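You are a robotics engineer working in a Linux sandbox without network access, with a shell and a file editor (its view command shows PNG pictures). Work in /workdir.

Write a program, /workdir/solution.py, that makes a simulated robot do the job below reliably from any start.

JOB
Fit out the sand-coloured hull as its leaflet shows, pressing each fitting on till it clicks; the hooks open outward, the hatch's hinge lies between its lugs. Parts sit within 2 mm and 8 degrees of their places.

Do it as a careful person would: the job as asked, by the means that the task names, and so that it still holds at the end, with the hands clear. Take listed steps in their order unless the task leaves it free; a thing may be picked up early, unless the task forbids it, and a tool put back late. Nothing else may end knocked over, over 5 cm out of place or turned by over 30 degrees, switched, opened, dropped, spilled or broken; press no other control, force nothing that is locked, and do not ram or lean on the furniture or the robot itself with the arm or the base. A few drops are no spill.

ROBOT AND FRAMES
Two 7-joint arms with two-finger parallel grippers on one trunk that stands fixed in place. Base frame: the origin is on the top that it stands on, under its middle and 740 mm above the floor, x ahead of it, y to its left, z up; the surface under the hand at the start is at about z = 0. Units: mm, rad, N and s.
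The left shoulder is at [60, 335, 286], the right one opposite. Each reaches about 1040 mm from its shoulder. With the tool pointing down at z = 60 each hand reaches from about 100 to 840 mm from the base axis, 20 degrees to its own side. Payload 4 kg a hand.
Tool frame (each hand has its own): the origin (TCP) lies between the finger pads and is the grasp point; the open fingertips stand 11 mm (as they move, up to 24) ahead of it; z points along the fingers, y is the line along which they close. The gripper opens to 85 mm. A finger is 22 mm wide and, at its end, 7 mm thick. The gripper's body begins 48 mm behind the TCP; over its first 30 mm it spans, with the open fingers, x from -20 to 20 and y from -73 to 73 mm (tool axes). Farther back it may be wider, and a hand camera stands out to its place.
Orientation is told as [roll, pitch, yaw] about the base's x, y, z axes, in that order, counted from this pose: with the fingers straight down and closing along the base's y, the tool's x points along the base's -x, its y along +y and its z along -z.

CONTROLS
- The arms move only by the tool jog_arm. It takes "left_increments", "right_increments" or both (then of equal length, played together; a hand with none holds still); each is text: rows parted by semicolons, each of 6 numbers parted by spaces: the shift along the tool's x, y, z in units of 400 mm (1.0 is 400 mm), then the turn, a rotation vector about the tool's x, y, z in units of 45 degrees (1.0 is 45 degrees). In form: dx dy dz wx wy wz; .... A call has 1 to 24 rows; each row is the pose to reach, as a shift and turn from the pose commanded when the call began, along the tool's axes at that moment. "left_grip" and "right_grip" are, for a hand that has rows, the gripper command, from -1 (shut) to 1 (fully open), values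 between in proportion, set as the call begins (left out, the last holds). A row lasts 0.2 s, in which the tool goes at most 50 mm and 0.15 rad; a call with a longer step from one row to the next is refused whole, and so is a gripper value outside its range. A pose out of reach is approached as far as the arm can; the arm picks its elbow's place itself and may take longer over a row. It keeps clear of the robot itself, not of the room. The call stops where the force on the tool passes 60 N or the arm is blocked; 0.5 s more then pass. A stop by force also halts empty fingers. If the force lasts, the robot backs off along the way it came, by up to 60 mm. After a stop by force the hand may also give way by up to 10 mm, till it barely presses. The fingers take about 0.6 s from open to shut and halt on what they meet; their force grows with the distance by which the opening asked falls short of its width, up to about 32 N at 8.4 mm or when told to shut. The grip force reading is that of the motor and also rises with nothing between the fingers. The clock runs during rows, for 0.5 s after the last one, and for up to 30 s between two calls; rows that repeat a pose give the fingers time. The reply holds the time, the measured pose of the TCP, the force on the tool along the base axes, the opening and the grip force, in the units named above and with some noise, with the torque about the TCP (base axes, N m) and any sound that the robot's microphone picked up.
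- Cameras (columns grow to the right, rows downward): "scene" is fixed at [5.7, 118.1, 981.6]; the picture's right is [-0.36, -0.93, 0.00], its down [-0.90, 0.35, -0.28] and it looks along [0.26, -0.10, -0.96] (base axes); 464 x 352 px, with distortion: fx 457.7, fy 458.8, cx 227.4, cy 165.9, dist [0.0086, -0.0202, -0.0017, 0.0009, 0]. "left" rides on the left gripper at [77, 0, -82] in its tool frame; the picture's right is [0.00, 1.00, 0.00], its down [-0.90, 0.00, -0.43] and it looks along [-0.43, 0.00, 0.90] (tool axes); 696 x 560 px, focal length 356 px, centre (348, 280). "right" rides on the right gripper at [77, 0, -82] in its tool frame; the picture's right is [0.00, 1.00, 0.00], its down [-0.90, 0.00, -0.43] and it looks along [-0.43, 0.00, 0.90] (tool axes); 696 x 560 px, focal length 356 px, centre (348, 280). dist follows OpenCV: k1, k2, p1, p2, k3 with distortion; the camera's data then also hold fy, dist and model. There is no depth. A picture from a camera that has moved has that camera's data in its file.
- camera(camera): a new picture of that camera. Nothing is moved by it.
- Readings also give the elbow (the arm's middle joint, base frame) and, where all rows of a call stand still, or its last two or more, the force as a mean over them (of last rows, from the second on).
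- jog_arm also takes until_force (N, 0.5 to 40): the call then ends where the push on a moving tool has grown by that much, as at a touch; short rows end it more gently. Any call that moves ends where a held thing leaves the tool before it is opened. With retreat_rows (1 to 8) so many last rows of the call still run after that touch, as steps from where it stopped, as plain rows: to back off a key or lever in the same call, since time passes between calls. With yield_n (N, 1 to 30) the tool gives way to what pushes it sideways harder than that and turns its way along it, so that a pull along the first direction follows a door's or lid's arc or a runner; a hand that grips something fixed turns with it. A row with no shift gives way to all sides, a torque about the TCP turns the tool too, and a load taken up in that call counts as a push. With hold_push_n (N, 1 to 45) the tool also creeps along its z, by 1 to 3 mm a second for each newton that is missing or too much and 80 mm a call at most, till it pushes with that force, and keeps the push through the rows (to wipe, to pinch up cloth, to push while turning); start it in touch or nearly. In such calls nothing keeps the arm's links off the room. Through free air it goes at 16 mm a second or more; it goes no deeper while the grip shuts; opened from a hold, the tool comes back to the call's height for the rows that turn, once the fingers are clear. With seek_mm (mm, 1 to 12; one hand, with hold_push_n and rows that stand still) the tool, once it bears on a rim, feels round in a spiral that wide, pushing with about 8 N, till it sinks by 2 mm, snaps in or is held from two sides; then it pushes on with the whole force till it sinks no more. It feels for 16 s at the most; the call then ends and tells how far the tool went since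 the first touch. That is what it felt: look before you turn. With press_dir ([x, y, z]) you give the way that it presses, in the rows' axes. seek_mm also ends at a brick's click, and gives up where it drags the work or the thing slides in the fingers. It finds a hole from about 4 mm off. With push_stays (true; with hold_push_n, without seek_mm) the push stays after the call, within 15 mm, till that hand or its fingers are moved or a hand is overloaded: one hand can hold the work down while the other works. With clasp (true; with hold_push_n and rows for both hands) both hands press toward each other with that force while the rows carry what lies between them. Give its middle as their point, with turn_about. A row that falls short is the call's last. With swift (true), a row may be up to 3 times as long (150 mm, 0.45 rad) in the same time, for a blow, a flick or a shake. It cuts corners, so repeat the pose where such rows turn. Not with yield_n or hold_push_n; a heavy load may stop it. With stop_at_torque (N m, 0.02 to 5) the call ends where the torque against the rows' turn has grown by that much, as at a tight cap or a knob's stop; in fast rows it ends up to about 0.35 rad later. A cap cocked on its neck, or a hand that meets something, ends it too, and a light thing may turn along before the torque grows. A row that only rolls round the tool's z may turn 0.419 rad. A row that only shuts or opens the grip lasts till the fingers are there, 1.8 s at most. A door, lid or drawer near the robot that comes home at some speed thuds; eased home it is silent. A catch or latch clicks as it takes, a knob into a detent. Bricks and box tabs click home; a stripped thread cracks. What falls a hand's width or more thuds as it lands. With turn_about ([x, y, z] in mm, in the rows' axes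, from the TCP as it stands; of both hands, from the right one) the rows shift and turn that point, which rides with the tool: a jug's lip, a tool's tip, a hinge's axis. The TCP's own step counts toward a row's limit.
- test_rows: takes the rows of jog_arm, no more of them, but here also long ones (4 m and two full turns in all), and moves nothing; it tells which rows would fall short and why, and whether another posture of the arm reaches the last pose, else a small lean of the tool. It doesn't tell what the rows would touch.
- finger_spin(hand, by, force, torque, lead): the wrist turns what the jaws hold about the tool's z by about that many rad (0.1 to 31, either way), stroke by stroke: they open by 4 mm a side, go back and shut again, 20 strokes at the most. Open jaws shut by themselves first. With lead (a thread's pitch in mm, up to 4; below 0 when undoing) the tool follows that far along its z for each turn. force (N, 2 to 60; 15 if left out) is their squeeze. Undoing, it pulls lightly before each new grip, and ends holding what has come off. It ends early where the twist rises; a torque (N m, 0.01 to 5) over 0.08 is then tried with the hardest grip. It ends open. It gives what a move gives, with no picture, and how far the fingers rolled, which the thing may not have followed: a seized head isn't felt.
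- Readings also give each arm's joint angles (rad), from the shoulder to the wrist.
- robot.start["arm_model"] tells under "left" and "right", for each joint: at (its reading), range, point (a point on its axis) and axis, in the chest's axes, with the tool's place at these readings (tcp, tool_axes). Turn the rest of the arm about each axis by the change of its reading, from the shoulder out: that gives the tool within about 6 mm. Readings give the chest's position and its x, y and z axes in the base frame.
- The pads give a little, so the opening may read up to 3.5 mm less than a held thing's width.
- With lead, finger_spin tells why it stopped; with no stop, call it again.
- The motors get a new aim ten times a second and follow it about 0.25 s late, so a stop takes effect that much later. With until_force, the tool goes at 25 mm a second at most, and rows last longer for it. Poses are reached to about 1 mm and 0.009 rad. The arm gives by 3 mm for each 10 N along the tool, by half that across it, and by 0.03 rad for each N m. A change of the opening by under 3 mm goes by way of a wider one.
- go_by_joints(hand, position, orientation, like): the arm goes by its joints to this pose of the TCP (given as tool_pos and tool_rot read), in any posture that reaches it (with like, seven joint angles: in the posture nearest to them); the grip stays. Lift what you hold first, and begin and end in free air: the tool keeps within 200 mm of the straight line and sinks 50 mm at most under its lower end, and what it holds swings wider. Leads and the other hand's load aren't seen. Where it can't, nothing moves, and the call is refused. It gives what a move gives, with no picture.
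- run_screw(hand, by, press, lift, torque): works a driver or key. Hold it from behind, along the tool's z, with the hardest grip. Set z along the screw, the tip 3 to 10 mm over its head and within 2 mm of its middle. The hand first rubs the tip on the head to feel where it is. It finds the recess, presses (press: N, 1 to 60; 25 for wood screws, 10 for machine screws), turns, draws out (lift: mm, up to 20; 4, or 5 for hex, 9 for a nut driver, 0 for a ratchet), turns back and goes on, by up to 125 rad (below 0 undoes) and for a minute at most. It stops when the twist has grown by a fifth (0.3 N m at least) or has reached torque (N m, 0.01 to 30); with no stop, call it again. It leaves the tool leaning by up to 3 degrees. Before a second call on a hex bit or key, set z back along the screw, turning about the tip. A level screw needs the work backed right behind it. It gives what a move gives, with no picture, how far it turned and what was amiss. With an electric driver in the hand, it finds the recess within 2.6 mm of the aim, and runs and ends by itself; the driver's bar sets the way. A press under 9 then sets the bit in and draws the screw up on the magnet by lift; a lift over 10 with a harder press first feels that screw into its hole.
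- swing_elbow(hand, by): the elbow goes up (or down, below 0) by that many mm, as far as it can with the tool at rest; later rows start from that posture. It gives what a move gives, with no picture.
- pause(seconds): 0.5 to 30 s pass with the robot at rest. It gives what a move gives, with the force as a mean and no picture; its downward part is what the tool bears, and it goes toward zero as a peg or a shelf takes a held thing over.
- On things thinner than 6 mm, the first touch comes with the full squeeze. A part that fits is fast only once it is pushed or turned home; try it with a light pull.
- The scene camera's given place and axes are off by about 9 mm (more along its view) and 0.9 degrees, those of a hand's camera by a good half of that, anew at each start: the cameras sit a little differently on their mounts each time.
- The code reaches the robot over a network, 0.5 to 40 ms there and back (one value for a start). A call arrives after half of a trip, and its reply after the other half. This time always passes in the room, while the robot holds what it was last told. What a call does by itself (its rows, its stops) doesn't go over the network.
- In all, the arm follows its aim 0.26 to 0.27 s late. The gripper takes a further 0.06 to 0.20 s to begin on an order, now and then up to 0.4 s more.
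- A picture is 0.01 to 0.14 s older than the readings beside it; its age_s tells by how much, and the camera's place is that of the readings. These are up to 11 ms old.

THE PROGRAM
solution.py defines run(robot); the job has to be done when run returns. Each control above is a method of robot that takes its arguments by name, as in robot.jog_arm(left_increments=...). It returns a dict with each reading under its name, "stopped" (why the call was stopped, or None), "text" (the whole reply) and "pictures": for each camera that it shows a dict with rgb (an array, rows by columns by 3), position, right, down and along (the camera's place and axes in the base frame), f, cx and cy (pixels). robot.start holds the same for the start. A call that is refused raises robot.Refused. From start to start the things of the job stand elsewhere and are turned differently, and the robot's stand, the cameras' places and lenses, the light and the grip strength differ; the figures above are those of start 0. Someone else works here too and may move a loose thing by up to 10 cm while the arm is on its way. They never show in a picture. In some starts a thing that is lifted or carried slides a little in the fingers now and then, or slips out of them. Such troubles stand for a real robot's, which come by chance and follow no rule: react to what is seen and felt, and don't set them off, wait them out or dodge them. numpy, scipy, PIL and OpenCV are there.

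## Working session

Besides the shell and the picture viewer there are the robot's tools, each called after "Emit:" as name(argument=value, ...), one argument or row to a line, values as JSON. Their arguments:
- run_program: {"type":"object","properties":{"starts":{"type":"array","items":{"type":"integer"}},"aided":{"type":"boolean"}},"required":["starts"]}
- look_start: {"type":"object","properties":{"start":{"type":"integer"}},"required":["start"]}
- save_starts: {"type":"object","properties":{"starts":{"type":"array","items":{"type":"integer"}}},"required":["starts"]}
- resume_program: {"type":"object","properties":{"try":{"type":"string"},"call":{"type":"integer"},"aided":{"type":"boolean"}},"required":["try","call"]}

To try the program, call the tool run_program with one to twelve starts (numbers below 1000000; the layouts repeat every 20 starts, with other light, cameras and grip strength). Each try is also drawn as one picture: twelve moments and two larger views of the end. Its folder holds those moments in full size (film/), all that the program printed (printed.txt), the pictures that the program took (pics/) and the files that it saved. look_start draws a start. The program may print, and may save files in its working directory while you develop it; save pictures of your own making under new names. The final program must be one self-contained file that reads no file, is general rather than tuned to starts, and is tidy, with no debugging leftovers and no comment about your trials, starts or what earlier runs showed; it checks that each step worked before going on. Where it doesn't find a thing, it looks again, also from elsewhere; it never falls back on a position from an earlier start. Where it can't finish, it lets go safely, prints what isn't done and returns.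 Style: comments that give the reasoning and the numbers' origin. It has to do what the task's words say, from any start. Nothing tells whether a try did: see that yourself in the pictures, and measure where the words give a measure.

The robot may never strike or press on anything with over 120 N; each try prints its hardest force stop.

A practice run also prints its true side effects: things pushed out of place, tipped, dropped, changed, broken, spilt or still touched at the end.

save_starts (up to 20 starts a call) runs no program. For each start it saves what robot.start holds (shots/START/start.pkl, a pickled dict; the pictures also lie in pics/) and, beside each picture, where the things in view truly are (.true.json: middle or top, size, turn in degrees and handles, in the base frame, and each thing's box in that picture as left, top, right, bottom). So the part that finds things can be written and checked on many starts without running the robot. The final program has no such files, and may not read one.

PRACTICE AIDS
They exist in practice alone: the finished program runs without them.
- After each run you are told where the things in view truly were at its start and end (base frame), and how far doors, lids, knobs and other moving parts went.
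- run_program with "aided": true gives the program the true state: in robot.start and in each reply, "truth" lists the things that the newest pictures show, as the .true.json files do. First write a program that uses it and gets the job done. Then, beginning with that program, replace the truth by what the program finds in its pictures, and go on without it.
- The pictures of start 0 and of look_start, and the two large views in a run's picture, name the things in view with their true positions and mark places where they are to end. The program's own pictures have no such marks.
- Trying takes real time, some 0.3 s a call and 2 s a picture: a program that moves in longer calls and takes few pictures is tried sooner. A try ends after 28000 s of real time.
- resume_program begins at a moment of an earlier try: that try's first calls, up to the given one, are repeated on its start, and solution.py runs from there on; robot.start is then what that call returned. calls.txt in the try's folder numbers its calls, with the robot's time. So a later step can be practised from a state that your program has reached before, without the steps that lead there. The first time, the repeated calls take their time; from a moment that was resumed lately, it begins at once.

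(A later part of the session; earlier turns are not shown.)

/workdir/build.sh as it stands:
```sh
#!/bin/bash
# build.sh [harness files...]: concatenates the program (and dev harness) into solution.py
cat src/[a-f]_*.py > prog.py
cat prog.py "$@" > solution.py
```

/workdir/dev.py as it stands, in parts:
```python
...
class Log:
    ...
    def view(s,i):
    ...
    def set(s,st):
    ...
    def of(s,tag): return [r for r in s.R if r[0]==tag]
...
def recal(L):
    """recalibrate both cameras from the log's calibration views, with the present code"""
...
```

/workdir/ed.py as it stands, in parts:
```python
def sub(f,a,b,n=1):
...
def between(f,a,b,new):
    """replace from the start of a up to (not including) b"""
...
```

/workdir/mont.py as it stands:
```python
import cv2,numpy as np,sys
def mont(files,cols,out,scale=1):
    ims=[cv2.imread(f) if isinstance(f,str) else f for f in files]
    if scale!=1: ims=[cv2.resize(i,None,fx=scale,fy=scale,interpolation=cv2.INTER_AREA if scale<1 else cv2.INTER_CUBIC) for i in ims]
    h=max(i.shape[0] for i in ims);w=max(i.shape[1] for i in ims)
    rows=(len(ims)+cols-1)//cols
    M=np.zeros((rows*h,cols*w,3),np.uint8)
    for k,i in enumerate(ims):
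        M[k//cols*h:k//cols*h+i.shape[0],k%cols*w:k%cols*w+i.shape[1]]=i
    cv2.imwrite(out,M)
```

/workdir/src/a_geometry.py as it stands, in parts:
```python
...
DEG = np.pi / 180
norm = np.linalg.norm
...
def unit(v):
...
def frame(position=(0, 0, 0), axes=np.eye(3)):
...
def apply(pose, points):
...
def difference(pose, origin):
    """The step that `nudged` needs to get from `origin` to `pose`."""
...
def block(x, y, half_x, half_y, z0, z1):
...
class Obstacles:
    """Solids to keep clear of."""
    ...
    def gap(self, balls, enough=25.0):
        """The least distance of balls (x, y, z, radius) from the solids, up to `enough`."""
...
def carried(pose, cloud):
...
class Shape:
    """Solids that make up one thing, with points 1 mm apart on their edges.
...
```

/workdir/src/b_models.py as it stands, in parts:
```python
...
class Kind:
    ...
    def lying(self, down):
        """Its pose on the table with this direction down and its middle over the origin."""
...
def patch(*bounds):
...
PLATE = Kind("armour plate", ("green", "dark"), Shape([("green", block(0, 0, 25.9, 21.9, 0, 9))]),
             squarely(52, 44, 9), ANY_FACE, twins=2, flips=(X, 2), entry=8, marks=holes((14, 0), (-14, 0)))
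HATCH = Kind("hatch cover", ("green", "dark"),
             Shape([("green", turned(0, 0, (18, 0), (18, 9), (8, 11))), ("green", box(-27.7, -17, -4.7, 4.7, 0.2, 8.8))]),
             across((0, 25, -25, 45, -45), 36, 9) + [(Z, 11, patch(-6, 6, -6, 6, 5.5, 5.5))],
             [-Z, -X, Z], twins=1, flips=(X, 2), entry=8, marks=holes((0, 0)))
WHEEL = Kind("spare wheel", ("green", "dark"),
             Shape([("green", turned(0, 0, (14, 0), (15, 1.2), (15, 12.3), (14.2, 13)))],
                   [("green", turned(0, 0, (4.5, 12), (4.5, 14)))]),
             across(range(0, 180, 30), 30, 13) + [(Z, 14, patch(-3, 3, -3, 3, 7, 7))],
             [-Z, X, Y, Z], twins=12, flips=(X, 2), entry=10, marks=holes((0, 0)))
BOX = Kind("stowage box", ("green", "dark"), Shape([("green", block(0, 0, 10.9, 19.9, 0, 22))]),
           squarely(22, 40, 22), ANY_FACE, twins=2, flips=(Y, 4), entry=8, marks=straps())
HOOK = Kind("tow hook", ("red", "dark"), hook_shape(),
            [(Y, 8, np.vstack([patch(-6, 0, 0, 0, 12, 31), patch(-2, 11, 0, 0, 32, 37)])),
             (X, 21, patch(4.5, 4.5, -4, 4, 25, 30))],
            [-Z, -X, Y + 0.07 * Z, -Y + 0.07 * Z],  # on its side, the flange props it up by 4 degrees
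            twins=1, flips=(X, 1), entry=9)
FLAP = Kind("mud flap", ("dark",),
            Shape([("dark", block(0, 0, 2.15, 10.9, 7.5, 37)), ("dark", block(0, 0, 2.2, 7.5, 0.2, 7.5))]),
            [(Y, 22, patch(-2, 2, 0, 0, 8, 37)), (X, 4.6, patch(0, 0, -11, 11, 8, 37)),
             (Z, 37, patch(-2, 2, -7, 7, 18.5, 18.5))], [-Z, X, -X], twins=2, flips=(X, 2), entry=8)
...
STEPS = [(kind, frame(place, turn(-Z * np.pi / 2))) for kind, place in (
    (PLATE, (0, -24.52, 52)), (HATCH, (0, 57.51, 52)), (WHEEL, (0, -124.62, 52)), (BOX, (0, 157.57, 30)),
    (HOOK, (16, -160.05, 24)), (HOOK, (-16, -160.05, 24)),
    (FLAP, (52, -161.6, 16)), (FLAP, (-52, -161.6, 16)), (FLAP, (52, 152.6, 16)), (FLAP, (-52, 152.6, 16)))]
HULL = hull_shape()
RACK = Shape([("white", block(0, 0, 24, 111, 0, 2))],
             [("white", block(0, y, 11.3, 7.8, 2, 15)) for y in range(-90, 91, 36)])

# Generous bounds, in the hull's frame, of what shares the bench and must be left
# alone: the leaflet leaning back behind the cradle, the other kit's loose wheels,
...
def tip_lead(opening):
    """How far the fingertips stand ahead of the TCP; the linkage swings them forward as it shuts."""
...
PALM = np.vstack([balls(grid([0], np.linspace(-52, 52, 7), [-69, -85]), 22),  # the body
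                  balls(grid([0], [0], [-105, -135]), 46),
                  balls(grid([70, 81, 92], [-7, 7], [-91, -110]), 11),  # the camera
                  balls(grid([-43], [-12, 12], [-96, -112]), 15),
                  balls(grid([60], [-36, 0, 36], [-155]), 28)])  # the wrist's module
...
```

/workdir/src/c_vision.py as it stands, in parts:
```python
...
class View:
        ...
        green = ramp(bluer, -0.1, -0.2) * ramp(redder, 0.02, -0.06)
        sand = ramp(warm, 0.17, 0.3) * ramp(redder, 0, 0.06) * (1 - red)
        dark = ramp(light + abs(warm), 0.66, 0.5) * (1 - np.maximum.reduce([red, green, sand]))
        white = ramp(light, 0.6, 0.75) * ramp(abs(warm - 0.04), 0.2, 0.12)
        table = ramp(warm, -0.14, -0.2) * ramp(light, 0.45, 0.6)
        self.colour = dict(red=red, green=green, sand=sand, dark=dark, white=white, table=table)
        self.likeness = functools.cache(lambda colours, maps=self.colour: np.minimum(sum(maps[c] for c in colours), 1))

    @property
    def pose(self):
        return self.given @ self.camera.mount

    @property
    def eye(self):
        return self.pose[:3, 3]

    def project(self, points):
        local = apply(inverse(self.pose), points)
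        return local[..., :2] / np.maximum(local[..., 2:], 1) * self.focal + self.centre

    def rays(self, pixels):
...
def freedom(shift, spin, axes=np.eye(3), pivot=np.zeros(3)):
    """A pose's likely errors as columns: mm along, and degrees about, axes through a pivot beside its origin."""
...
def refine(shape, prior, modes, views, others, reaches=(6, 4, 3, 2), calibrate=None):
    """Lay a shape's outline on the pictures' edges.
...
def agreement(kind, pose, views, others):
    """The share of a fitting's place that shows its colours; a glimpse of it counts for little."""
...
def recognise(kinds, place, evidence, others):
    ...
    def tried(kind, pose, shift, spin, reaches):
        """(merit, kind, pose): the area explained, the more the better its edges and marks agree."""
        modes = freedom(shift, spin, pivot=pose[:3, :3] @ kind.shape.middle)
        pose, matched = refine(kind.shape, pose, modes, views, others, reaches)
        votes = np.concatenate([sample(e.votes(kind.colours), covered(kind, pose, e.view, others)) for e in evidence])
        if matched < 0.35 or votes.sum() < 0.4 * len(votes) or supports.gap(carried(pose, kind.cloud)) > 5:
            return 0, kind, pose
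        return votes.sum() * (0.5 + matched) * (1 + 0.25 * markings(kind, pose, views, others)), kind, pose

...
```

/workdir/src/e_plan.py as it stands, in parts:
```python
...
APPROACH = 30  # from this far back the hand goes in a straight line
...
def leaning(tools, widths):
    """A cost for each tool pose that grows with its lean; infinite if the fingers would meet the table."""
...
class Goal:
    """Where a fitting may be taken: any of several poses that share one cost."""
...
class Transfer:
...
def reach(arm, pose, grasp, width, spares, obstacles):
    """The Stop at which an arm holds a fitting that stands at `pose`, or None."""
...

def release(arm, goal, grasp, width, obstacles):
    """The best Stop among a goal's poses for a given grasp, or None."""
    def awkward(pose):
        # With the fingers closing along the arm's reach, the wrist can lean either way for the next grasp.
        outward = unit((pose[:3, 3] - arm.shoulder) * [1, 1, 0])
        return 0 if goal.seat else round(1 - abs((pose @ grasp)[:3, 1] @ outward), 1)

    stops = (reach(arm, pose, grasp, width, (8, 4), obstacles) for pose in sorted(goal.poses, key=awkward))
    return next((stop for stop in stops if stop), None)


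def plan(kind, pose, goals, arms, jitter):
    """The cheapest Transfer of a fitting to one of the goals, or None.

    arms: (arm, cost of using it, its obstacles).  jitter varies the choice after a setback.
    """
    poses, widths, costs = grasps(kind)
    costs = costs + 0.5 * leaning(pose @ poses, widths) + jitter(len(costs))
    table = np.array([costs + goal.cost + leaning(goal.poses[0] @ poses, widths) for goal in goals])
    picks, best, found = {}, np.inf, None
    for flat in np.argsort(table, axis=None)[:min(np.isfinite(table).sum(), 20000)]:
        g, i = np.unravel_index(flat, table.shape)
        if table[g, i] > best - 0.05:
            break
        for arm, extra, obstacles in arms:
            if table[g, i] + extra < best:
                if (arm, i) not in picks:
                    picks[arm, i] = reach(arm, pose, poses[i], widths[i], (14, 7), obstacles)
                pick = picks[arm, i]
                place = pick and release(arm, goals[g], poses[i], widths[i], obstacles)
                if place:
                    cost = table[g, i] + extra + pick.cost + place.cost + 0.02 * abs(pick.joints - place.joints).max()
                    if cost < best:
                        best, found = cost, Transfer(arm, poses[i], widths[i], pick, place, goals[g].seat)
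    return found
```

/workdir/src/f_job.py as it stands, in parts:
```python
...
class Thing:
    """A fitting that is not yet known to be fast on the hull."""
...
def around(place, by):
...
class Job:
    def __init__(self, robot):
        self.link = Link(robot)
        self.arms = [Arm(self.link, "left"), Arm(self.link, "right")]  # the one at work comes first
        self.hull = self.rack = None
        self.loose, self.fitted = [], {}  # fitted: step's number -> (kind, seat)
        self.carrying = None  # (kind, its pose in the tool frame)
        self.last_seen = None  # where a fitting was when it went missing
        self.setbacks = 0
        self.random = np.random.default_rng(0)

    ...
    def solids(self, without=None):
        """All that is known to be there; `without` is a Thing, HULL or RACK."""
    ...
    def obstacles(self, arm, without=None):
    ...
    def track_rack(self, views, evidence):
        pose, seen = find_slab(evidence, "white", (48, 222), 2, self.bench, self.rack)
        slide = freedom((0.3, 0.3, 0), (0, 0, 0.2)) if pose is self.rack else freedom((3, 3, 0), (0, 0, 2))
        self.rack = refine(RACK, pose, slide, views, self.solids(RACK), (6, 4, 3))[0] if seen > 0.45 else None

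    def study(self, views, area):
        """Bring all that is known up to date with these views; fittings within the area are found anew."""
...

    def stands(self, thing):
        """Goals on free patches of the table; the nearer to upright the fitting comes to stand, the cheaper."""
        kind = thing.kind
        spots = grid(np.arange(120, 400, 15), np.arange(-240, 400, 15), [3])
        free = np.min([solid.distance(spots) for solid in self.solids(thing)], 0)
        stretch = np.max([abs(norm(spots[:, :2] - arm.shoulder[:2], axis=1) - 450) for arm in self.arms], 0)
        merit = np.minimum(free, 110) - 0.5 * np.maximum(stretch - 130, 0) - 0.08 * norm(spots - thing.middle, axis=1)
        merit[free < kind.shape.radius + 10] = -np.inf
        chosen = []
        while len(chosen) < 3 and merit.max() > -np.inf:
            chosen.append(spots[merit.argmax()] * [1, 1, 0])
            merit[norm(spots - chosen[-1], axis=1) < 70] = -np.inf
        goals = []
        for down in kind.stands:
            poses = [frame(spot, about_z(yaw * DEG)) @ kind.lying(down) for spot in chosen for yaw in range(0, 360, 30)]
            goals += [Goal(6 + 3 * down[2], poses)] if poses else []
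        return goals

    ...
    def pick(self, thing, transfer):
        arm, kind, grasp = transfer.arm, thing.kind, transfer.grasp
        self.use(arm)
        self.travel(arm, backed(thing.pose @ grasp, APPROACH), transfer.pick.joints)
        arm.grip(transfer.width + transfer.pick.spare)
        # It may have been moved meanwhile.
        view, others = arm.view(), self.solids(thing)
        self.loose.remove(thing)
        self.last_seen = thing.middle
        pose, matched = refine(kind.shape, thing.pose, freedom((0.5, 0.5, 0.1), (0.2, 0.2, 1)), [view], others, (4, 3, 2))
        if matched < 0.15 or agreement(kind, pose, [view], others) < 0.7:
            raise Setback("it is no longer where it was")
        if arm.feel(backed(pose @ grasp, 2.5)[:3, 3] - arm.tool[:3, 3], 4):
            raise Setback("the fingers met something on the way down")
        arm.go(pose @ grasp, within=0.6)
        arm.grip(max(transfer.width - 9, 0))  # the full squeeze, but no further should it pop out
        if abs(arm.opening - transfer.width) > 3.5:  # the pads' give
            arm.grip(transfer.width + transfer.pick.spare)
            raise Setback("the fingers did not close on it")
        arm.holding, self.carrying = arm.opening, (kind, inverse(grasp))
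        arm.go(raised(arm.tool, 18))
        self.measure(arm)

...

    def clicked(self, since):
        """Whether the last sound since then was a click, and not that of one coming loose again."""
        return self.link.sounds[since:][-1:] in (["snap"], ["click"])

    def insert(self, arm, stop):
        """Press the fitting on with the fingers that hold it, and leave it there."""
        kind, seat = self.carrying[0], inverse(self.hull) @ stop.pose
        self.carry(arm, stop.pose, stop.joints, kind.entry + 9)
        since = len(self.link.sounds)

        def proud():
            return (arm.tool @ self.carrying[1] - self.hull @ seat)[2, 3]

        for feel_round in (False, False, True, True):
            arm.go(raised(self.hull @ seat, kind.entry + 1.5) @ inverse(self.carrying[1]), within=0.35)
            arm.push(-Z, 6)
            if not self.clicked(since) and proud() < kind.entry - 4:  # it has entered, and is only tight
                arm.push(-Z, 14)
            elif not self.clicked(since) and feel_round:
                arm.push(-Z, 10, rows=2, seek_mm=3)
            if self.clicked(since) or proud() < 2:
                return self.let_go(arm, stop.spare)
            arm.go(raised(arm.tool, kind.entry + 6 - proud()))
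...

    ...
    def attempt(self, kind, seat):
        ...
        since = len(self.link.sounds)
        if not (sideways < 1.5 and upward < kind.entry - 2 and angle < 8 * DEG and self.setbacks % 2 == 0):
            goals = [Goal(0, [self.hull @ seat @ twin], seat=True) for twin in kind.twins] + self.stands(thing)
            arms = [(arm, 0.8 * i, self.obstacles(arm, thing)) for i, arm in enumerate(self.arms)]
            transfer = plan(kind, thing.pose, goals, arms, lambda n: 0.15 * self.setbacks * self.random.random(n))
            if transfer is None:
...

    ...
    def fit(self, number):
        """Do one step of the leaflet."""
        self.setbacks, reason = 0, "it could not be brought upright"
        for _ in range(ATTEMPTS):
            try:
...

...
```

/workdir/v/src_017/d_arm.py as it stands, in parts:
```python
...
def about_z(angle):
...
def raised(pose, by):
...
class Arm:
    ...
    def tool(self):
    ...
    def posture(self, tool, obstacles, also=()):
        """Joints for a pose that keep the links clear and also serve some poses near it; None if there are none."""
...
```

View /workdir/v/a.png

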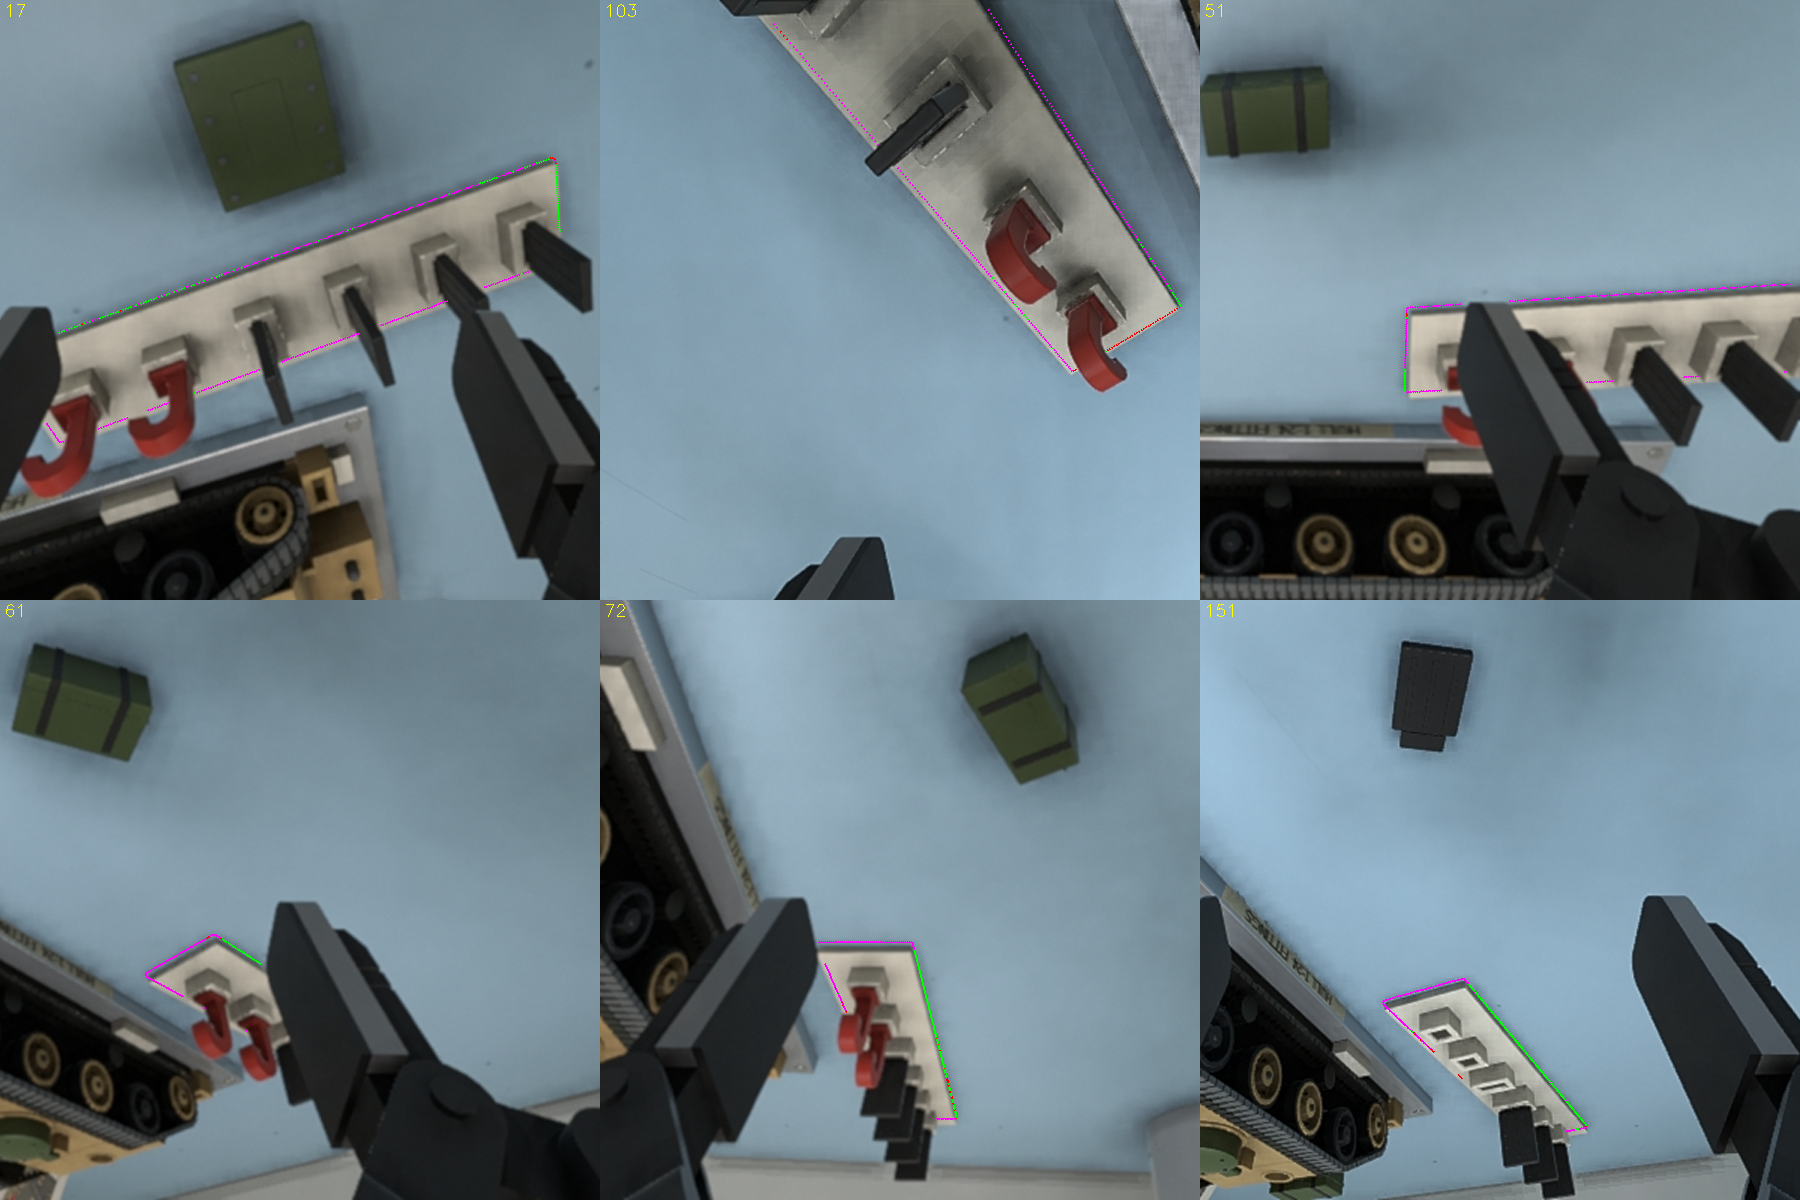

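```bash
cd /workdir; python - <<'E'
from ed import *
between('B','RACK = Shape','# Generous','''RACK = Shape([("white", block(0, 0, 23.9, 110, 4.7, 5))],  # its shaded sides look like the table
             [("metal", block(0, 0, 23.8, 109.9, 0, 4.7))] +
             [("white", block(0, y, 11.3, 7.8, 5, 15)) for y in range(-90, 91, 36)])

''')
sub('F','(48, 222), 2,','(48, 220), 5,')
sub('F','''    def clicked(self, since):
        """Whether the last sound since then was a click, and not that of one coming loose again."""
        return self.link.sounds[since:][-1:] in (["snap"], ["click"])
''','''    @property
    def clicked(self):
        """Whether the last sound in this step was a click, and not that of something coming loose again."""
        return self.link.sounds[self.heard:][-1:] in (["snap"], ["click"])
''')
sub('F','        since = len(self.link.sounds)\n\n','\n')
sub('F','        since = len(self.link.sounds)\n','')
sub('F','self.clicked(since)','self.clicked',0)
sub('F','''        if not (sideways < 1.5 and upward < kind.entry - 2 and angle < 8 * DEG and self.setbacks % 2 == 0):
''','''        in_place = sideways < 2 and upward < kind.entry - 2 and angle < 8 * DEG
        if not in_place or not self.clicked and self.setbacks % 3 == 2:  # pressing alone has not helped
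            self.heard = len(self.link.sounds)
''')
sub('F','''        self.setbacks = 0
        self.random''','''        self.setbacks = self.heard = 0  # setbacks in this step, and the number of sounds before it
        self.random''')
sub('F','''        self.setbacks, reason = 0, "it''','''        self.setbacks, self.heard, reason = 0, len(self.link.sounds), "it''')
E
./build.sh; python t6.py 017 8 16 50 61 71 83 103 150| grep rack; cat > t7.py <<'E'
from dev import *
L=Log('017');recal(L)
S=[r for r in L.of('studied')]
for i,kind in ((19,PLATE),(29,HATCH),(37,WHEEL),(53,BOX),(106,HOOK),(114,HOOK),(122,FLAP),(147,FLAP),(153,FLAP),(166,FLAP)):
    _,vs,st=[r for r in S if r[1][0]<i][-1];j=L.set(st);v=L.view(i)
    j.rack=frame([284.8,228,0],about_z(5*DEG))
    t=min((t for t in j.loose if t.kind is kind),key=lambda t:norm(t.middle-v.tool[:3,3]))
    j.study([L.view(k) for k in vs],around(t.middle,24))
    t=min((t for t in j.loose if t.kind is kind),key=lambda t:norm(t.middle-v.tool[:3,3]));o=j.solids(t)
    p,m=refine(kind.shape,t.pose,freedom((.5,.5,.1),(.2,.2,1)),[v],o,(4,3,2))
    print(i,kind.name,'m %.2f a %.2f'%(m,agreement(kind,p,[v],o)),difference(p,t.pose)*[1,1,1,57,57,57])
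    if i>130:
        seat=STEPS[6][1];t0=time.time()
        goals = [Goal(0, [j.hull @ seat @ twin], seat=True) for twin in kind.twins] + j.stands(t)
        r=plan(kind,t.pose,goals,[(arm,.8*k,j.obstacles(arm,t)) for k,arm in enumerate(j.arms)],lambda n:0)
        if r:
            a,b=r.pick.pose@r.grasp,r.place.pose@r.grasp
            print('   %.1fs'%(time.time()-t0),r.arm.hand,r.seat,r.place.pose[2,:3],r.width,apply(r.grasp,Z*tip_lead(r.width)),np.arccos([-a[2,2],-b[2,2]])/DEG,r.pick.spare,r.place.spare)
E
python t7.py
```

```text
8 14.7s rack [284.29 227.49] n 0 10
16 2.4s rack [285.   227.32] n 10 10
50 1.7s rack [285.14 227.86] n 7 7
61 1.2s rack [285.25 228.61] n 6 6
71 1.5s rack [285.16 228.42] n 6 6
83 1.5s rack [284.85 228.75] n 6 6
103 1.7s rack [284.31 227.65] n 5 5
150 1.1s rack [284.63 228.06] n 4 4
19 armour plate m 0.95 a 0.98 [-0.8  -0.26  0.05 -0.01  0.06 -0.07]
29 hatch cover m 0.87 a 0.98 [-0.1  -0.07 -0.   -0.05 -0.03 -0.24]
37 spare wheel m 0.88 a 0.98 [ 0.5   0.64  0.03  0.01 -0.02 -0.12]
53 stowage box m 0.88 a 0.94 [ 0.37  0.21 -0.01 -0.03  0.11  0.08]
106 tow hook m 0.85 a 0.92 [ 0.16  0.29 -0.   -0.01  0.12 -0.65]
114 tow hook m 0.88 a 0.94 [ 0.1   0.38  0.   -0.04  0.05 -0.75]
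122 mud flap m 0.82 a 0.99 [-0.17 -0.23 -0.   -0.04  0.07  0.08]
147 mud flap m 0.82 a 0.92 [ 0.09 -0.13  0.01 -0.02  0.   -0.11]
   2.6s left False [1. 0. 0.] 37.0 [ 0.15 -3.07 18.5 ] [15.35 10.  ] 7 8
153 mud flap m 0.90 a 0.97 [ 0.57 -0.34  0.02  0.02  0.05  0.02]
   0.6s left False [1. 0. 0.] 22.0 [-1.5  0.  22.5] [0.02 0.  ] 14 8
166 mud flap m 0.92 a 0.96 [-0.37 -0.39  0.01  0.08 -0.07 -0.25]
   0.6s left False [0. 0. 1.] 22.0 [ 5.25  0.   26.9 ] [40.01 50.  ] 14 8
```

```bash
cd /workdir; python - <<'E'
from ed import *
between('E','def release(','def plan(','''def release(arm, goal, grasp, width, obstacles):
    """The first Stop among a goal's poses that an arm can reach with a given grasp, or None."""
    stops = (reach(arm, pose, grasp, width, (8, 4), obstacles) for pose in goal.poses)
    return next(filter(None, stops), None)


def can_right(pose, arms):
    """Whether a hand can lean over the top of a fitting that lies on its side, as it must to stand it up."""
    top = pose[:3, 2]
    if abs(top[2]) > 0.5:
        return True
    along = -unit(Z + 1.2 * top)
    closing = unit(np.cross(Z, top))
    tools = [frame(pose[:3, 3] * [1, 1, 0] + 10 * Z - 22 * along, np.c_[np.cross(s * closing, along), s * closing, along])
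             for s in (1, -1)]
    return any(obstacles.gap(carried(tool, PALM)) > 5 and arm.posture(tool, obstacles, [raised(tool, APPROACH)]) is not None
               for arm, _, obstacles in arms for tool in tools)


''')
sub('F','''    def stands(self, thing):
''','''    def options(self, thing):
        """(arm, cost of using it, its obstacles) for each arm; changing arms takes time."""
        return [(arm, 0.8 * i, self.obstacles(arm, thing)) for i, arm in enumerate(self.arms)]

    def stands(self, thing):
''')
sub('F','''        goals = []
        for down in kind.stands:
''','''        goals, arms = [], self.options(thing)
        for down in kind.stands:
''')
sub('F','''            goals += [Goal(6''','''            poses = [pose for pose in poses if can_right(pose, arms)]
            goals += [Goal(6''')
sub('F','''            arms = [(arm, 0.8 * i, self.obstacles(arm, thing)) for i, arm in enumerate(self.arms)]
            transfer = plan(kind, thing.pose, goals, arms, lambda''','''            transfer = plan(kind, thing.pose, goals, self.options(thing), lambda''')
sub('F','if matched < 0.15 or','if matched < 0.35 or')
E
./build.sh; cat > t8.py <<'E'
# plan chains for parts lying about in all ways
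from dev import *
L=Log('017');rng=np.random.default_rng(int(sys.argv[1]))
st=[r for r in L.of('studied') if r[1][0]==8][0][2]
for num,downs in ((6,[X,X,X]),(8,[X,X,X]),(0,[Z,Z]),(1,[Z,Z]),(2,[Z,X]),(3,[Z,X,Y]),(4,[Y+.07*Z,-Y+.07*Z,-X])):
  kind,seat=STEPS[num]
  for down in downs:
    j=L.set(st);j.fitted={i:STEPS[i] for i in range(num)};j.loose=[t for t in j.loose if t.kind in (HOOK,FLAP) and num<6]
    while True:
        p=frame([rng.uniform(150,480),rng.uniform(-200,350),0],about_z(rng.uniform(0,7)))@kind.lying(down)
        if Obstacles(j.solids()).gap(carried(p,kind.cloud))>1: break
    t=Thing(kind,p);j.loose.append(t);out=[];t0=time.time()
    for step in range(5):
        goals = [Goal(0, [j.hull @ seat @ twin], seat=True) for twin in kind.twins] + j.stands(t)
        r=plan(kind,t.pose,goals,j.options(t),lambda n:0)
        if not r: out.append('NONE');break
        a,b=r.pick.pose@r.grasp,r.place.pose@r.grasp
        out.append('%s w%d %.0f/%.0f>%s'%(r.arm.hand[0],r.width,*(np.arccos(np.clip([-a[2,2],-b[2,2]],-1,1))/DEG),'seat' if r.seat else '%.0f'%r.place.pose[2,2]))
        if r.arm is not j.arms[0]: j.arms.reverse()
        if r.seat: break
        t.pose=r.place.pose
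    print(num,kind.name,down,p[:2,3].round(),'%.0fs'%(time.time()-t0),' | '.join(out),flush=True)
E
python t8.py 0 > v/o0.txt & python t8.py 1 > v/o1.txt; wait; cat v/o0.txt v/o1.txt
```

```text
6 mud flap [1. 0. 0.] [137. 245.] 4s r w22 50/40>seat
6 mud flap [1. 0. 0.] [ 426. -164.] 2s r w22 0/0>0 | r w22 40/50>seat
6 mud flap [1. 0. 0.] [223. 286.] 1s r w22 50/40>seat
8 mud flap [1. 0. 0.] [231.  29.] 4s r w22 0/0>0 | r w22 0/0>0 | r w22 0/0>0 | r w22 0/0>0 | r w22 0/0>0
8 mud flap [1. 0. 0.] [194. 187.] 4s r w22 40/50>1 | r w22 0/0>seat
8 mud flap [1. 0. 0.] [164. 271.] 4s r w22 50/40>1 | r w22 0/0>seat
0 armour plate [0. 0. 1.] [ 261. -117.] 7s r w44 50/40>0 | r w44 50/40>seat
0 armour plate [0. 0. 1.] [284. -91.] 5s r w52 40/50>0 | r w52 50/40>seat
1 hatch cover [0. 0. 1.] [220. 315.] 7s r w36 40/54>0 | r w36 50/40>seat
1 hatch cover [0. 0. 1.] [180. 145.] 7s r w36 50/46>0 | r w36 46/50>seat
2 spare wheel [0. 0. 1.] [314.  91.] 7s r w30 40/50>0 | r w30 50/40>seat
2 spare wheel [1. 0. 0.] [449. 332.] 4s r w14 10/10>0 | r w30 50/40>seat
3 stowage box [0. 0. 1.] [435. 340.] 5s r w40 50/40>0 | r w40 50/40>seat
3 stowage box [1. 0. 0.] [188. 336.] 2s l w40 50/40>seat
3 stowage box [0. 1. 0.] [425. 311.] 4s r w22 50/40>seat
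4 tow hook [0.   1.   0.07] [328.  24.] 2s NONE
4 tow hook [ 0.   -1.    0.07] [182. 199.] 2s r w21 6/6>-0 | r w21 54/40>1 | r w8 0/0>seat
4 tow hook [-1. -0. -0.] [178. 198.] 0s r w8 50/40>seat
6 mud flap [1. 0. 0.] [309. 307.] 4s l w22 0/0>0 | r w22 40/50>seat
6 mud flap [1. 0. 0.] [174. 225.] 2s r w22 0/0>0 | r w22 40/50>seat
6 mud flap [1. 0. 0.] [ 317. -132.] 1s r w22 40/50>seat
8 mud flap [1. 0. 0.] [208. -40.] 4s r w22 50/40>1 | r w22 0/0>seat
8 mud flap [1. 0. 0.] [227.  57.] 4s r w22 0/0>0 | r w22 0/0>0 | r w22 0/0>0 | r w22 0/0>0 | r w22 0/0>0
8 mud flap [1. 0. 0.] [ 225. -121.] 4s r w22 0/0>0 | r w22 0/0>0 | r w22 0/0>0 | r w22 0/0>0 | r w22 0/0>0
0 armour plate [0. 0. 1.] [163.  91.] 7s r w44 40/50>0 | r w44 40/50>seat
0 armour plate [0. 0. 1.] [171. 153.] 5s r w44 50/40>0 | r w44 50/40>seat
1 hatch cover [0. 0. 1.] [316.  85.] 10s r w36 0/0>-1 | r w36 0/0>-1 | r w36 0/0>-1 | r w36 0/0>-1 | r w36 0/0>-1
1 hatch cover [0. 0. 1.] [198. 256.] 4s r w36 0/0>-1 | r w36 0/0>-1 | r w36 0/0>-1 | r w36 0/0>-1 | r w36 0/0>-1
2 spare wheel [0. 0. 1.] [ 213. -155.] 6s r w30 50/40>0 | r w30 50/40>seat
2 spare wheel [1. 0. 0.] [441. 283.] 1s r w30 40/50>seat
3 stowage box [0. 0. 1.] [ 240. -196.] 5s r w40 50/40>0 | l w40 50/40>seat
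3 stowage box [1. 0. 0.] [212. 158.] 4s l w40 10/10>0 | l w40 50/40>seat
3 stowage box [0. 1. 0.] [160. 160.] 5s l w22 20/20>0 | r w22 50/40>seat
4 tow hook [0.   1.   0.07] [404. 293.] 3s r w21 6/6>-0 | r w21 44/50>1 | r w8 0/0>seat
4 tow hook [ 0.   -1.    0.07] [212. 220.] 3s r w21 4/4>-0 | r w21 54/40>1 | r w8 0/0>seat
4 tow hook [-1. -0. -0.] [ 441. -175.] 1s r w8 40/50>seat
```

```bash
cd /workdir; python - <<'E'
from ed import *
between('E','    table = np.array([costs + goal.cost',None,'''    picks, best, found = {}, np.inf, None
    for goal in sorted(goals, key=lambda goal: goal.cost):
        totals, patience = costs + goal.cost + leaning(goal.poses[0] @ poses, widths), 3000
        for i, (arm, extra, obstacles) in itertools.product(np.argsort(totals), arms):
            if totals[i] > best - 0.1 or totals[i] == np.inf or patience < 0:
                break
            if totals[i] + extra < best - 0.1:
                if (arm, i) not in picks:
                    picks[arm, i] = reach(arm, pose, poses[i], widths[i], (14, 7), obstacles)
                pick = picks[arm, i]
                place = pick and release(arm, goal, poses[i], widths[i], obstacles)
                patience -= len(goal.poses) if pick else 0
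                if place:
                    cost = totals[i] + extra + pick.cost + place.cost + 0.02 * abs(pick.joints - place.joints).max()
                    if cost < best:
                        best, found = cost, Transfer(arm, poses[i], widths[i], pick, place, goal.seat)
    return found


''')
sub('F','''            goals += [Goal(6 + 3 * down[2], poses)] if poses else []
''','''            if poses:  # merely shifting it, no more upright than before, is the last resort
                goals.append(Goal(6 + 3 * down[2] + 10 * (-down[2] < thing.pose[2, 2] + 0.5), poses))
''')
sub('B','''             (X, 21, patch(4.5, 4.5, -4, 4, 25, 30))],''','''             (X, 21, patch(4.5, 4.5, -4, 4, 25, 30)), (Z, 38, patch(2, 5, -4, 4, 19, 19))],''')
E
./build.sh; python t8.py 0 > v/o0.txt & python t8.py 1 > v/o1.txt; wait; cat v/o0.txt v/o1.txt | grep -v "^[023]"
```

```text
6 mud flap [1. 0. 0.] [137. 245.] 2s r w22 50/40>seat
6 mud flap [1. 0. 0.] [ 426. -164.] 1s r w22 0/0>0 | r w22 40/50>seat
6 mud flap [1. 0. 0.] [223. 286.] 0s r w22 50/40>seat
8 mud flap [1. 0. 0.] [231.  29.] 2s r w22 0/0>0 | r w22 40/50>1 | r w22 0/0>seat
8 mud flap [1. 0. 0.] [194. 187.] 2s r w22 40/50>1 | r w22 0/0>seat
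8 mud flap [1. 0. 0.] [164. 271.] 2s r w22 50/40>1 | r w22 0/0>seat
1 hatch cover [0. 0. 1.] [220. 315.] 7s r w36 40/54>0 | r w36 50/40>seat
1 hatch cover [0. 0. 1.] [180. 145.] 7s r w36 50/46>0 | r w36 46/50>seat
4 tow hook [0.   1.   0.07] [328.  24.] 2s r w38 4/4>-0 | r w21 44/50>1 | r w8 0/0>seat
4 tow hook [ 0.   -1.    0.07] [182. 199.] 1s r w21 6/6>-0 | r w21 54/40>1 | r w8 0/0>seat
4 tow hook [-1. -0. -0.] [178. 198.] 0s r w8 50/40>seat
6 mud flap [1. 0. 0.] [309. 307.] 2s l w22 0/0>0 | r w22 40/50>seat
6 mud flap [1. 0. 0.] [174. 225.] 1s r w22 0/0>0 | r w22 40/50>seat
6 mud flap [1. 0. 0.] [ 317. -132.] 0s r w22 40/50>seat
8 mud flap [1. 0. 0.] [208. -40.] 2s r w22 50/40>1 | r w22 0/0>seat
8 mud flap [1. 0. 0.] [227.  57.] 3s r w22 0/0>0 | r w22 40/50>1 | r w22 0/0>seat
8 mud flap [1. 0. 0.] [ 225. -121.] 3s r w22 40/50>1 | r w22 0/0>seat
1 hatch cover [0. 0. 1.] [316.  85.] 9s r w36 0/0>-1 | r w36 50/57>0 | l w36 50/40>seat
1 hatch cover [0. 0. 1.] [198. 256.] 4s r w36 0/0>-1 | r w36 0/0>-1 | r w36 0/0>-1 | r w36 0/0>-1 | r w36 0/0>-1
4 tow hook [0.   1.   0.07] [404. 293.] 3s r w21 6/6>-0 | r w21 44/50>1 | r w8 0/0>seat
4 tow hook [ 0.   -1.    0.07] [212. 220.] 3s r w21 4/4>-0 | r w21 54/40>1 | r w8 0/0>seat
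4 tow hook [-1. -0. -0.] [ 441. -175.] 1s r w8 40/50>seat
```

```bash
cd /workdir; python - <<'E'
from ed import *
sub('E','''def can_right(pose, arms):
    """Whether a hand can lean over the top of a fitting that lies on its side, as it must to stand it up."""
    top = pose[:3, 2]
    if abs(top[2]) > 0.5:
        return True
''','''def can_right(kind, pose, arms):
    """Whether a hand can lean toward the side of a fitting that is to come up next, as it must to turn it."""
    if pose[2, 2] > 0.5:
        return True
    top = pose[:3, :3] @ (Z if pose[2, 2] > -0.5 else -kind.stands[1])
''')
sub('F','can_right(pose, arms)','can_right(kind, pose, arms)')
sub('F','''for spot in chosen for yaw in range(0, 360, 30)]''','''for spot in chosen
                     for yaw in self.random.permutation(12) * 30]''')
E
./build.sh harness.py; python t8.py 1 | grep "^1"
```

```text
1 hatch cover [0. 0. 1.] [316.  85.] 8s r w36 0/0>-1 | r w36 50/40>0 | l w36 50/40>seat
1 hatch cover [0. 0. 1.] [198. 256.] 8s r w36 0/0>-1 | r w36 50/40>0 | r w36 50/40>seat
```

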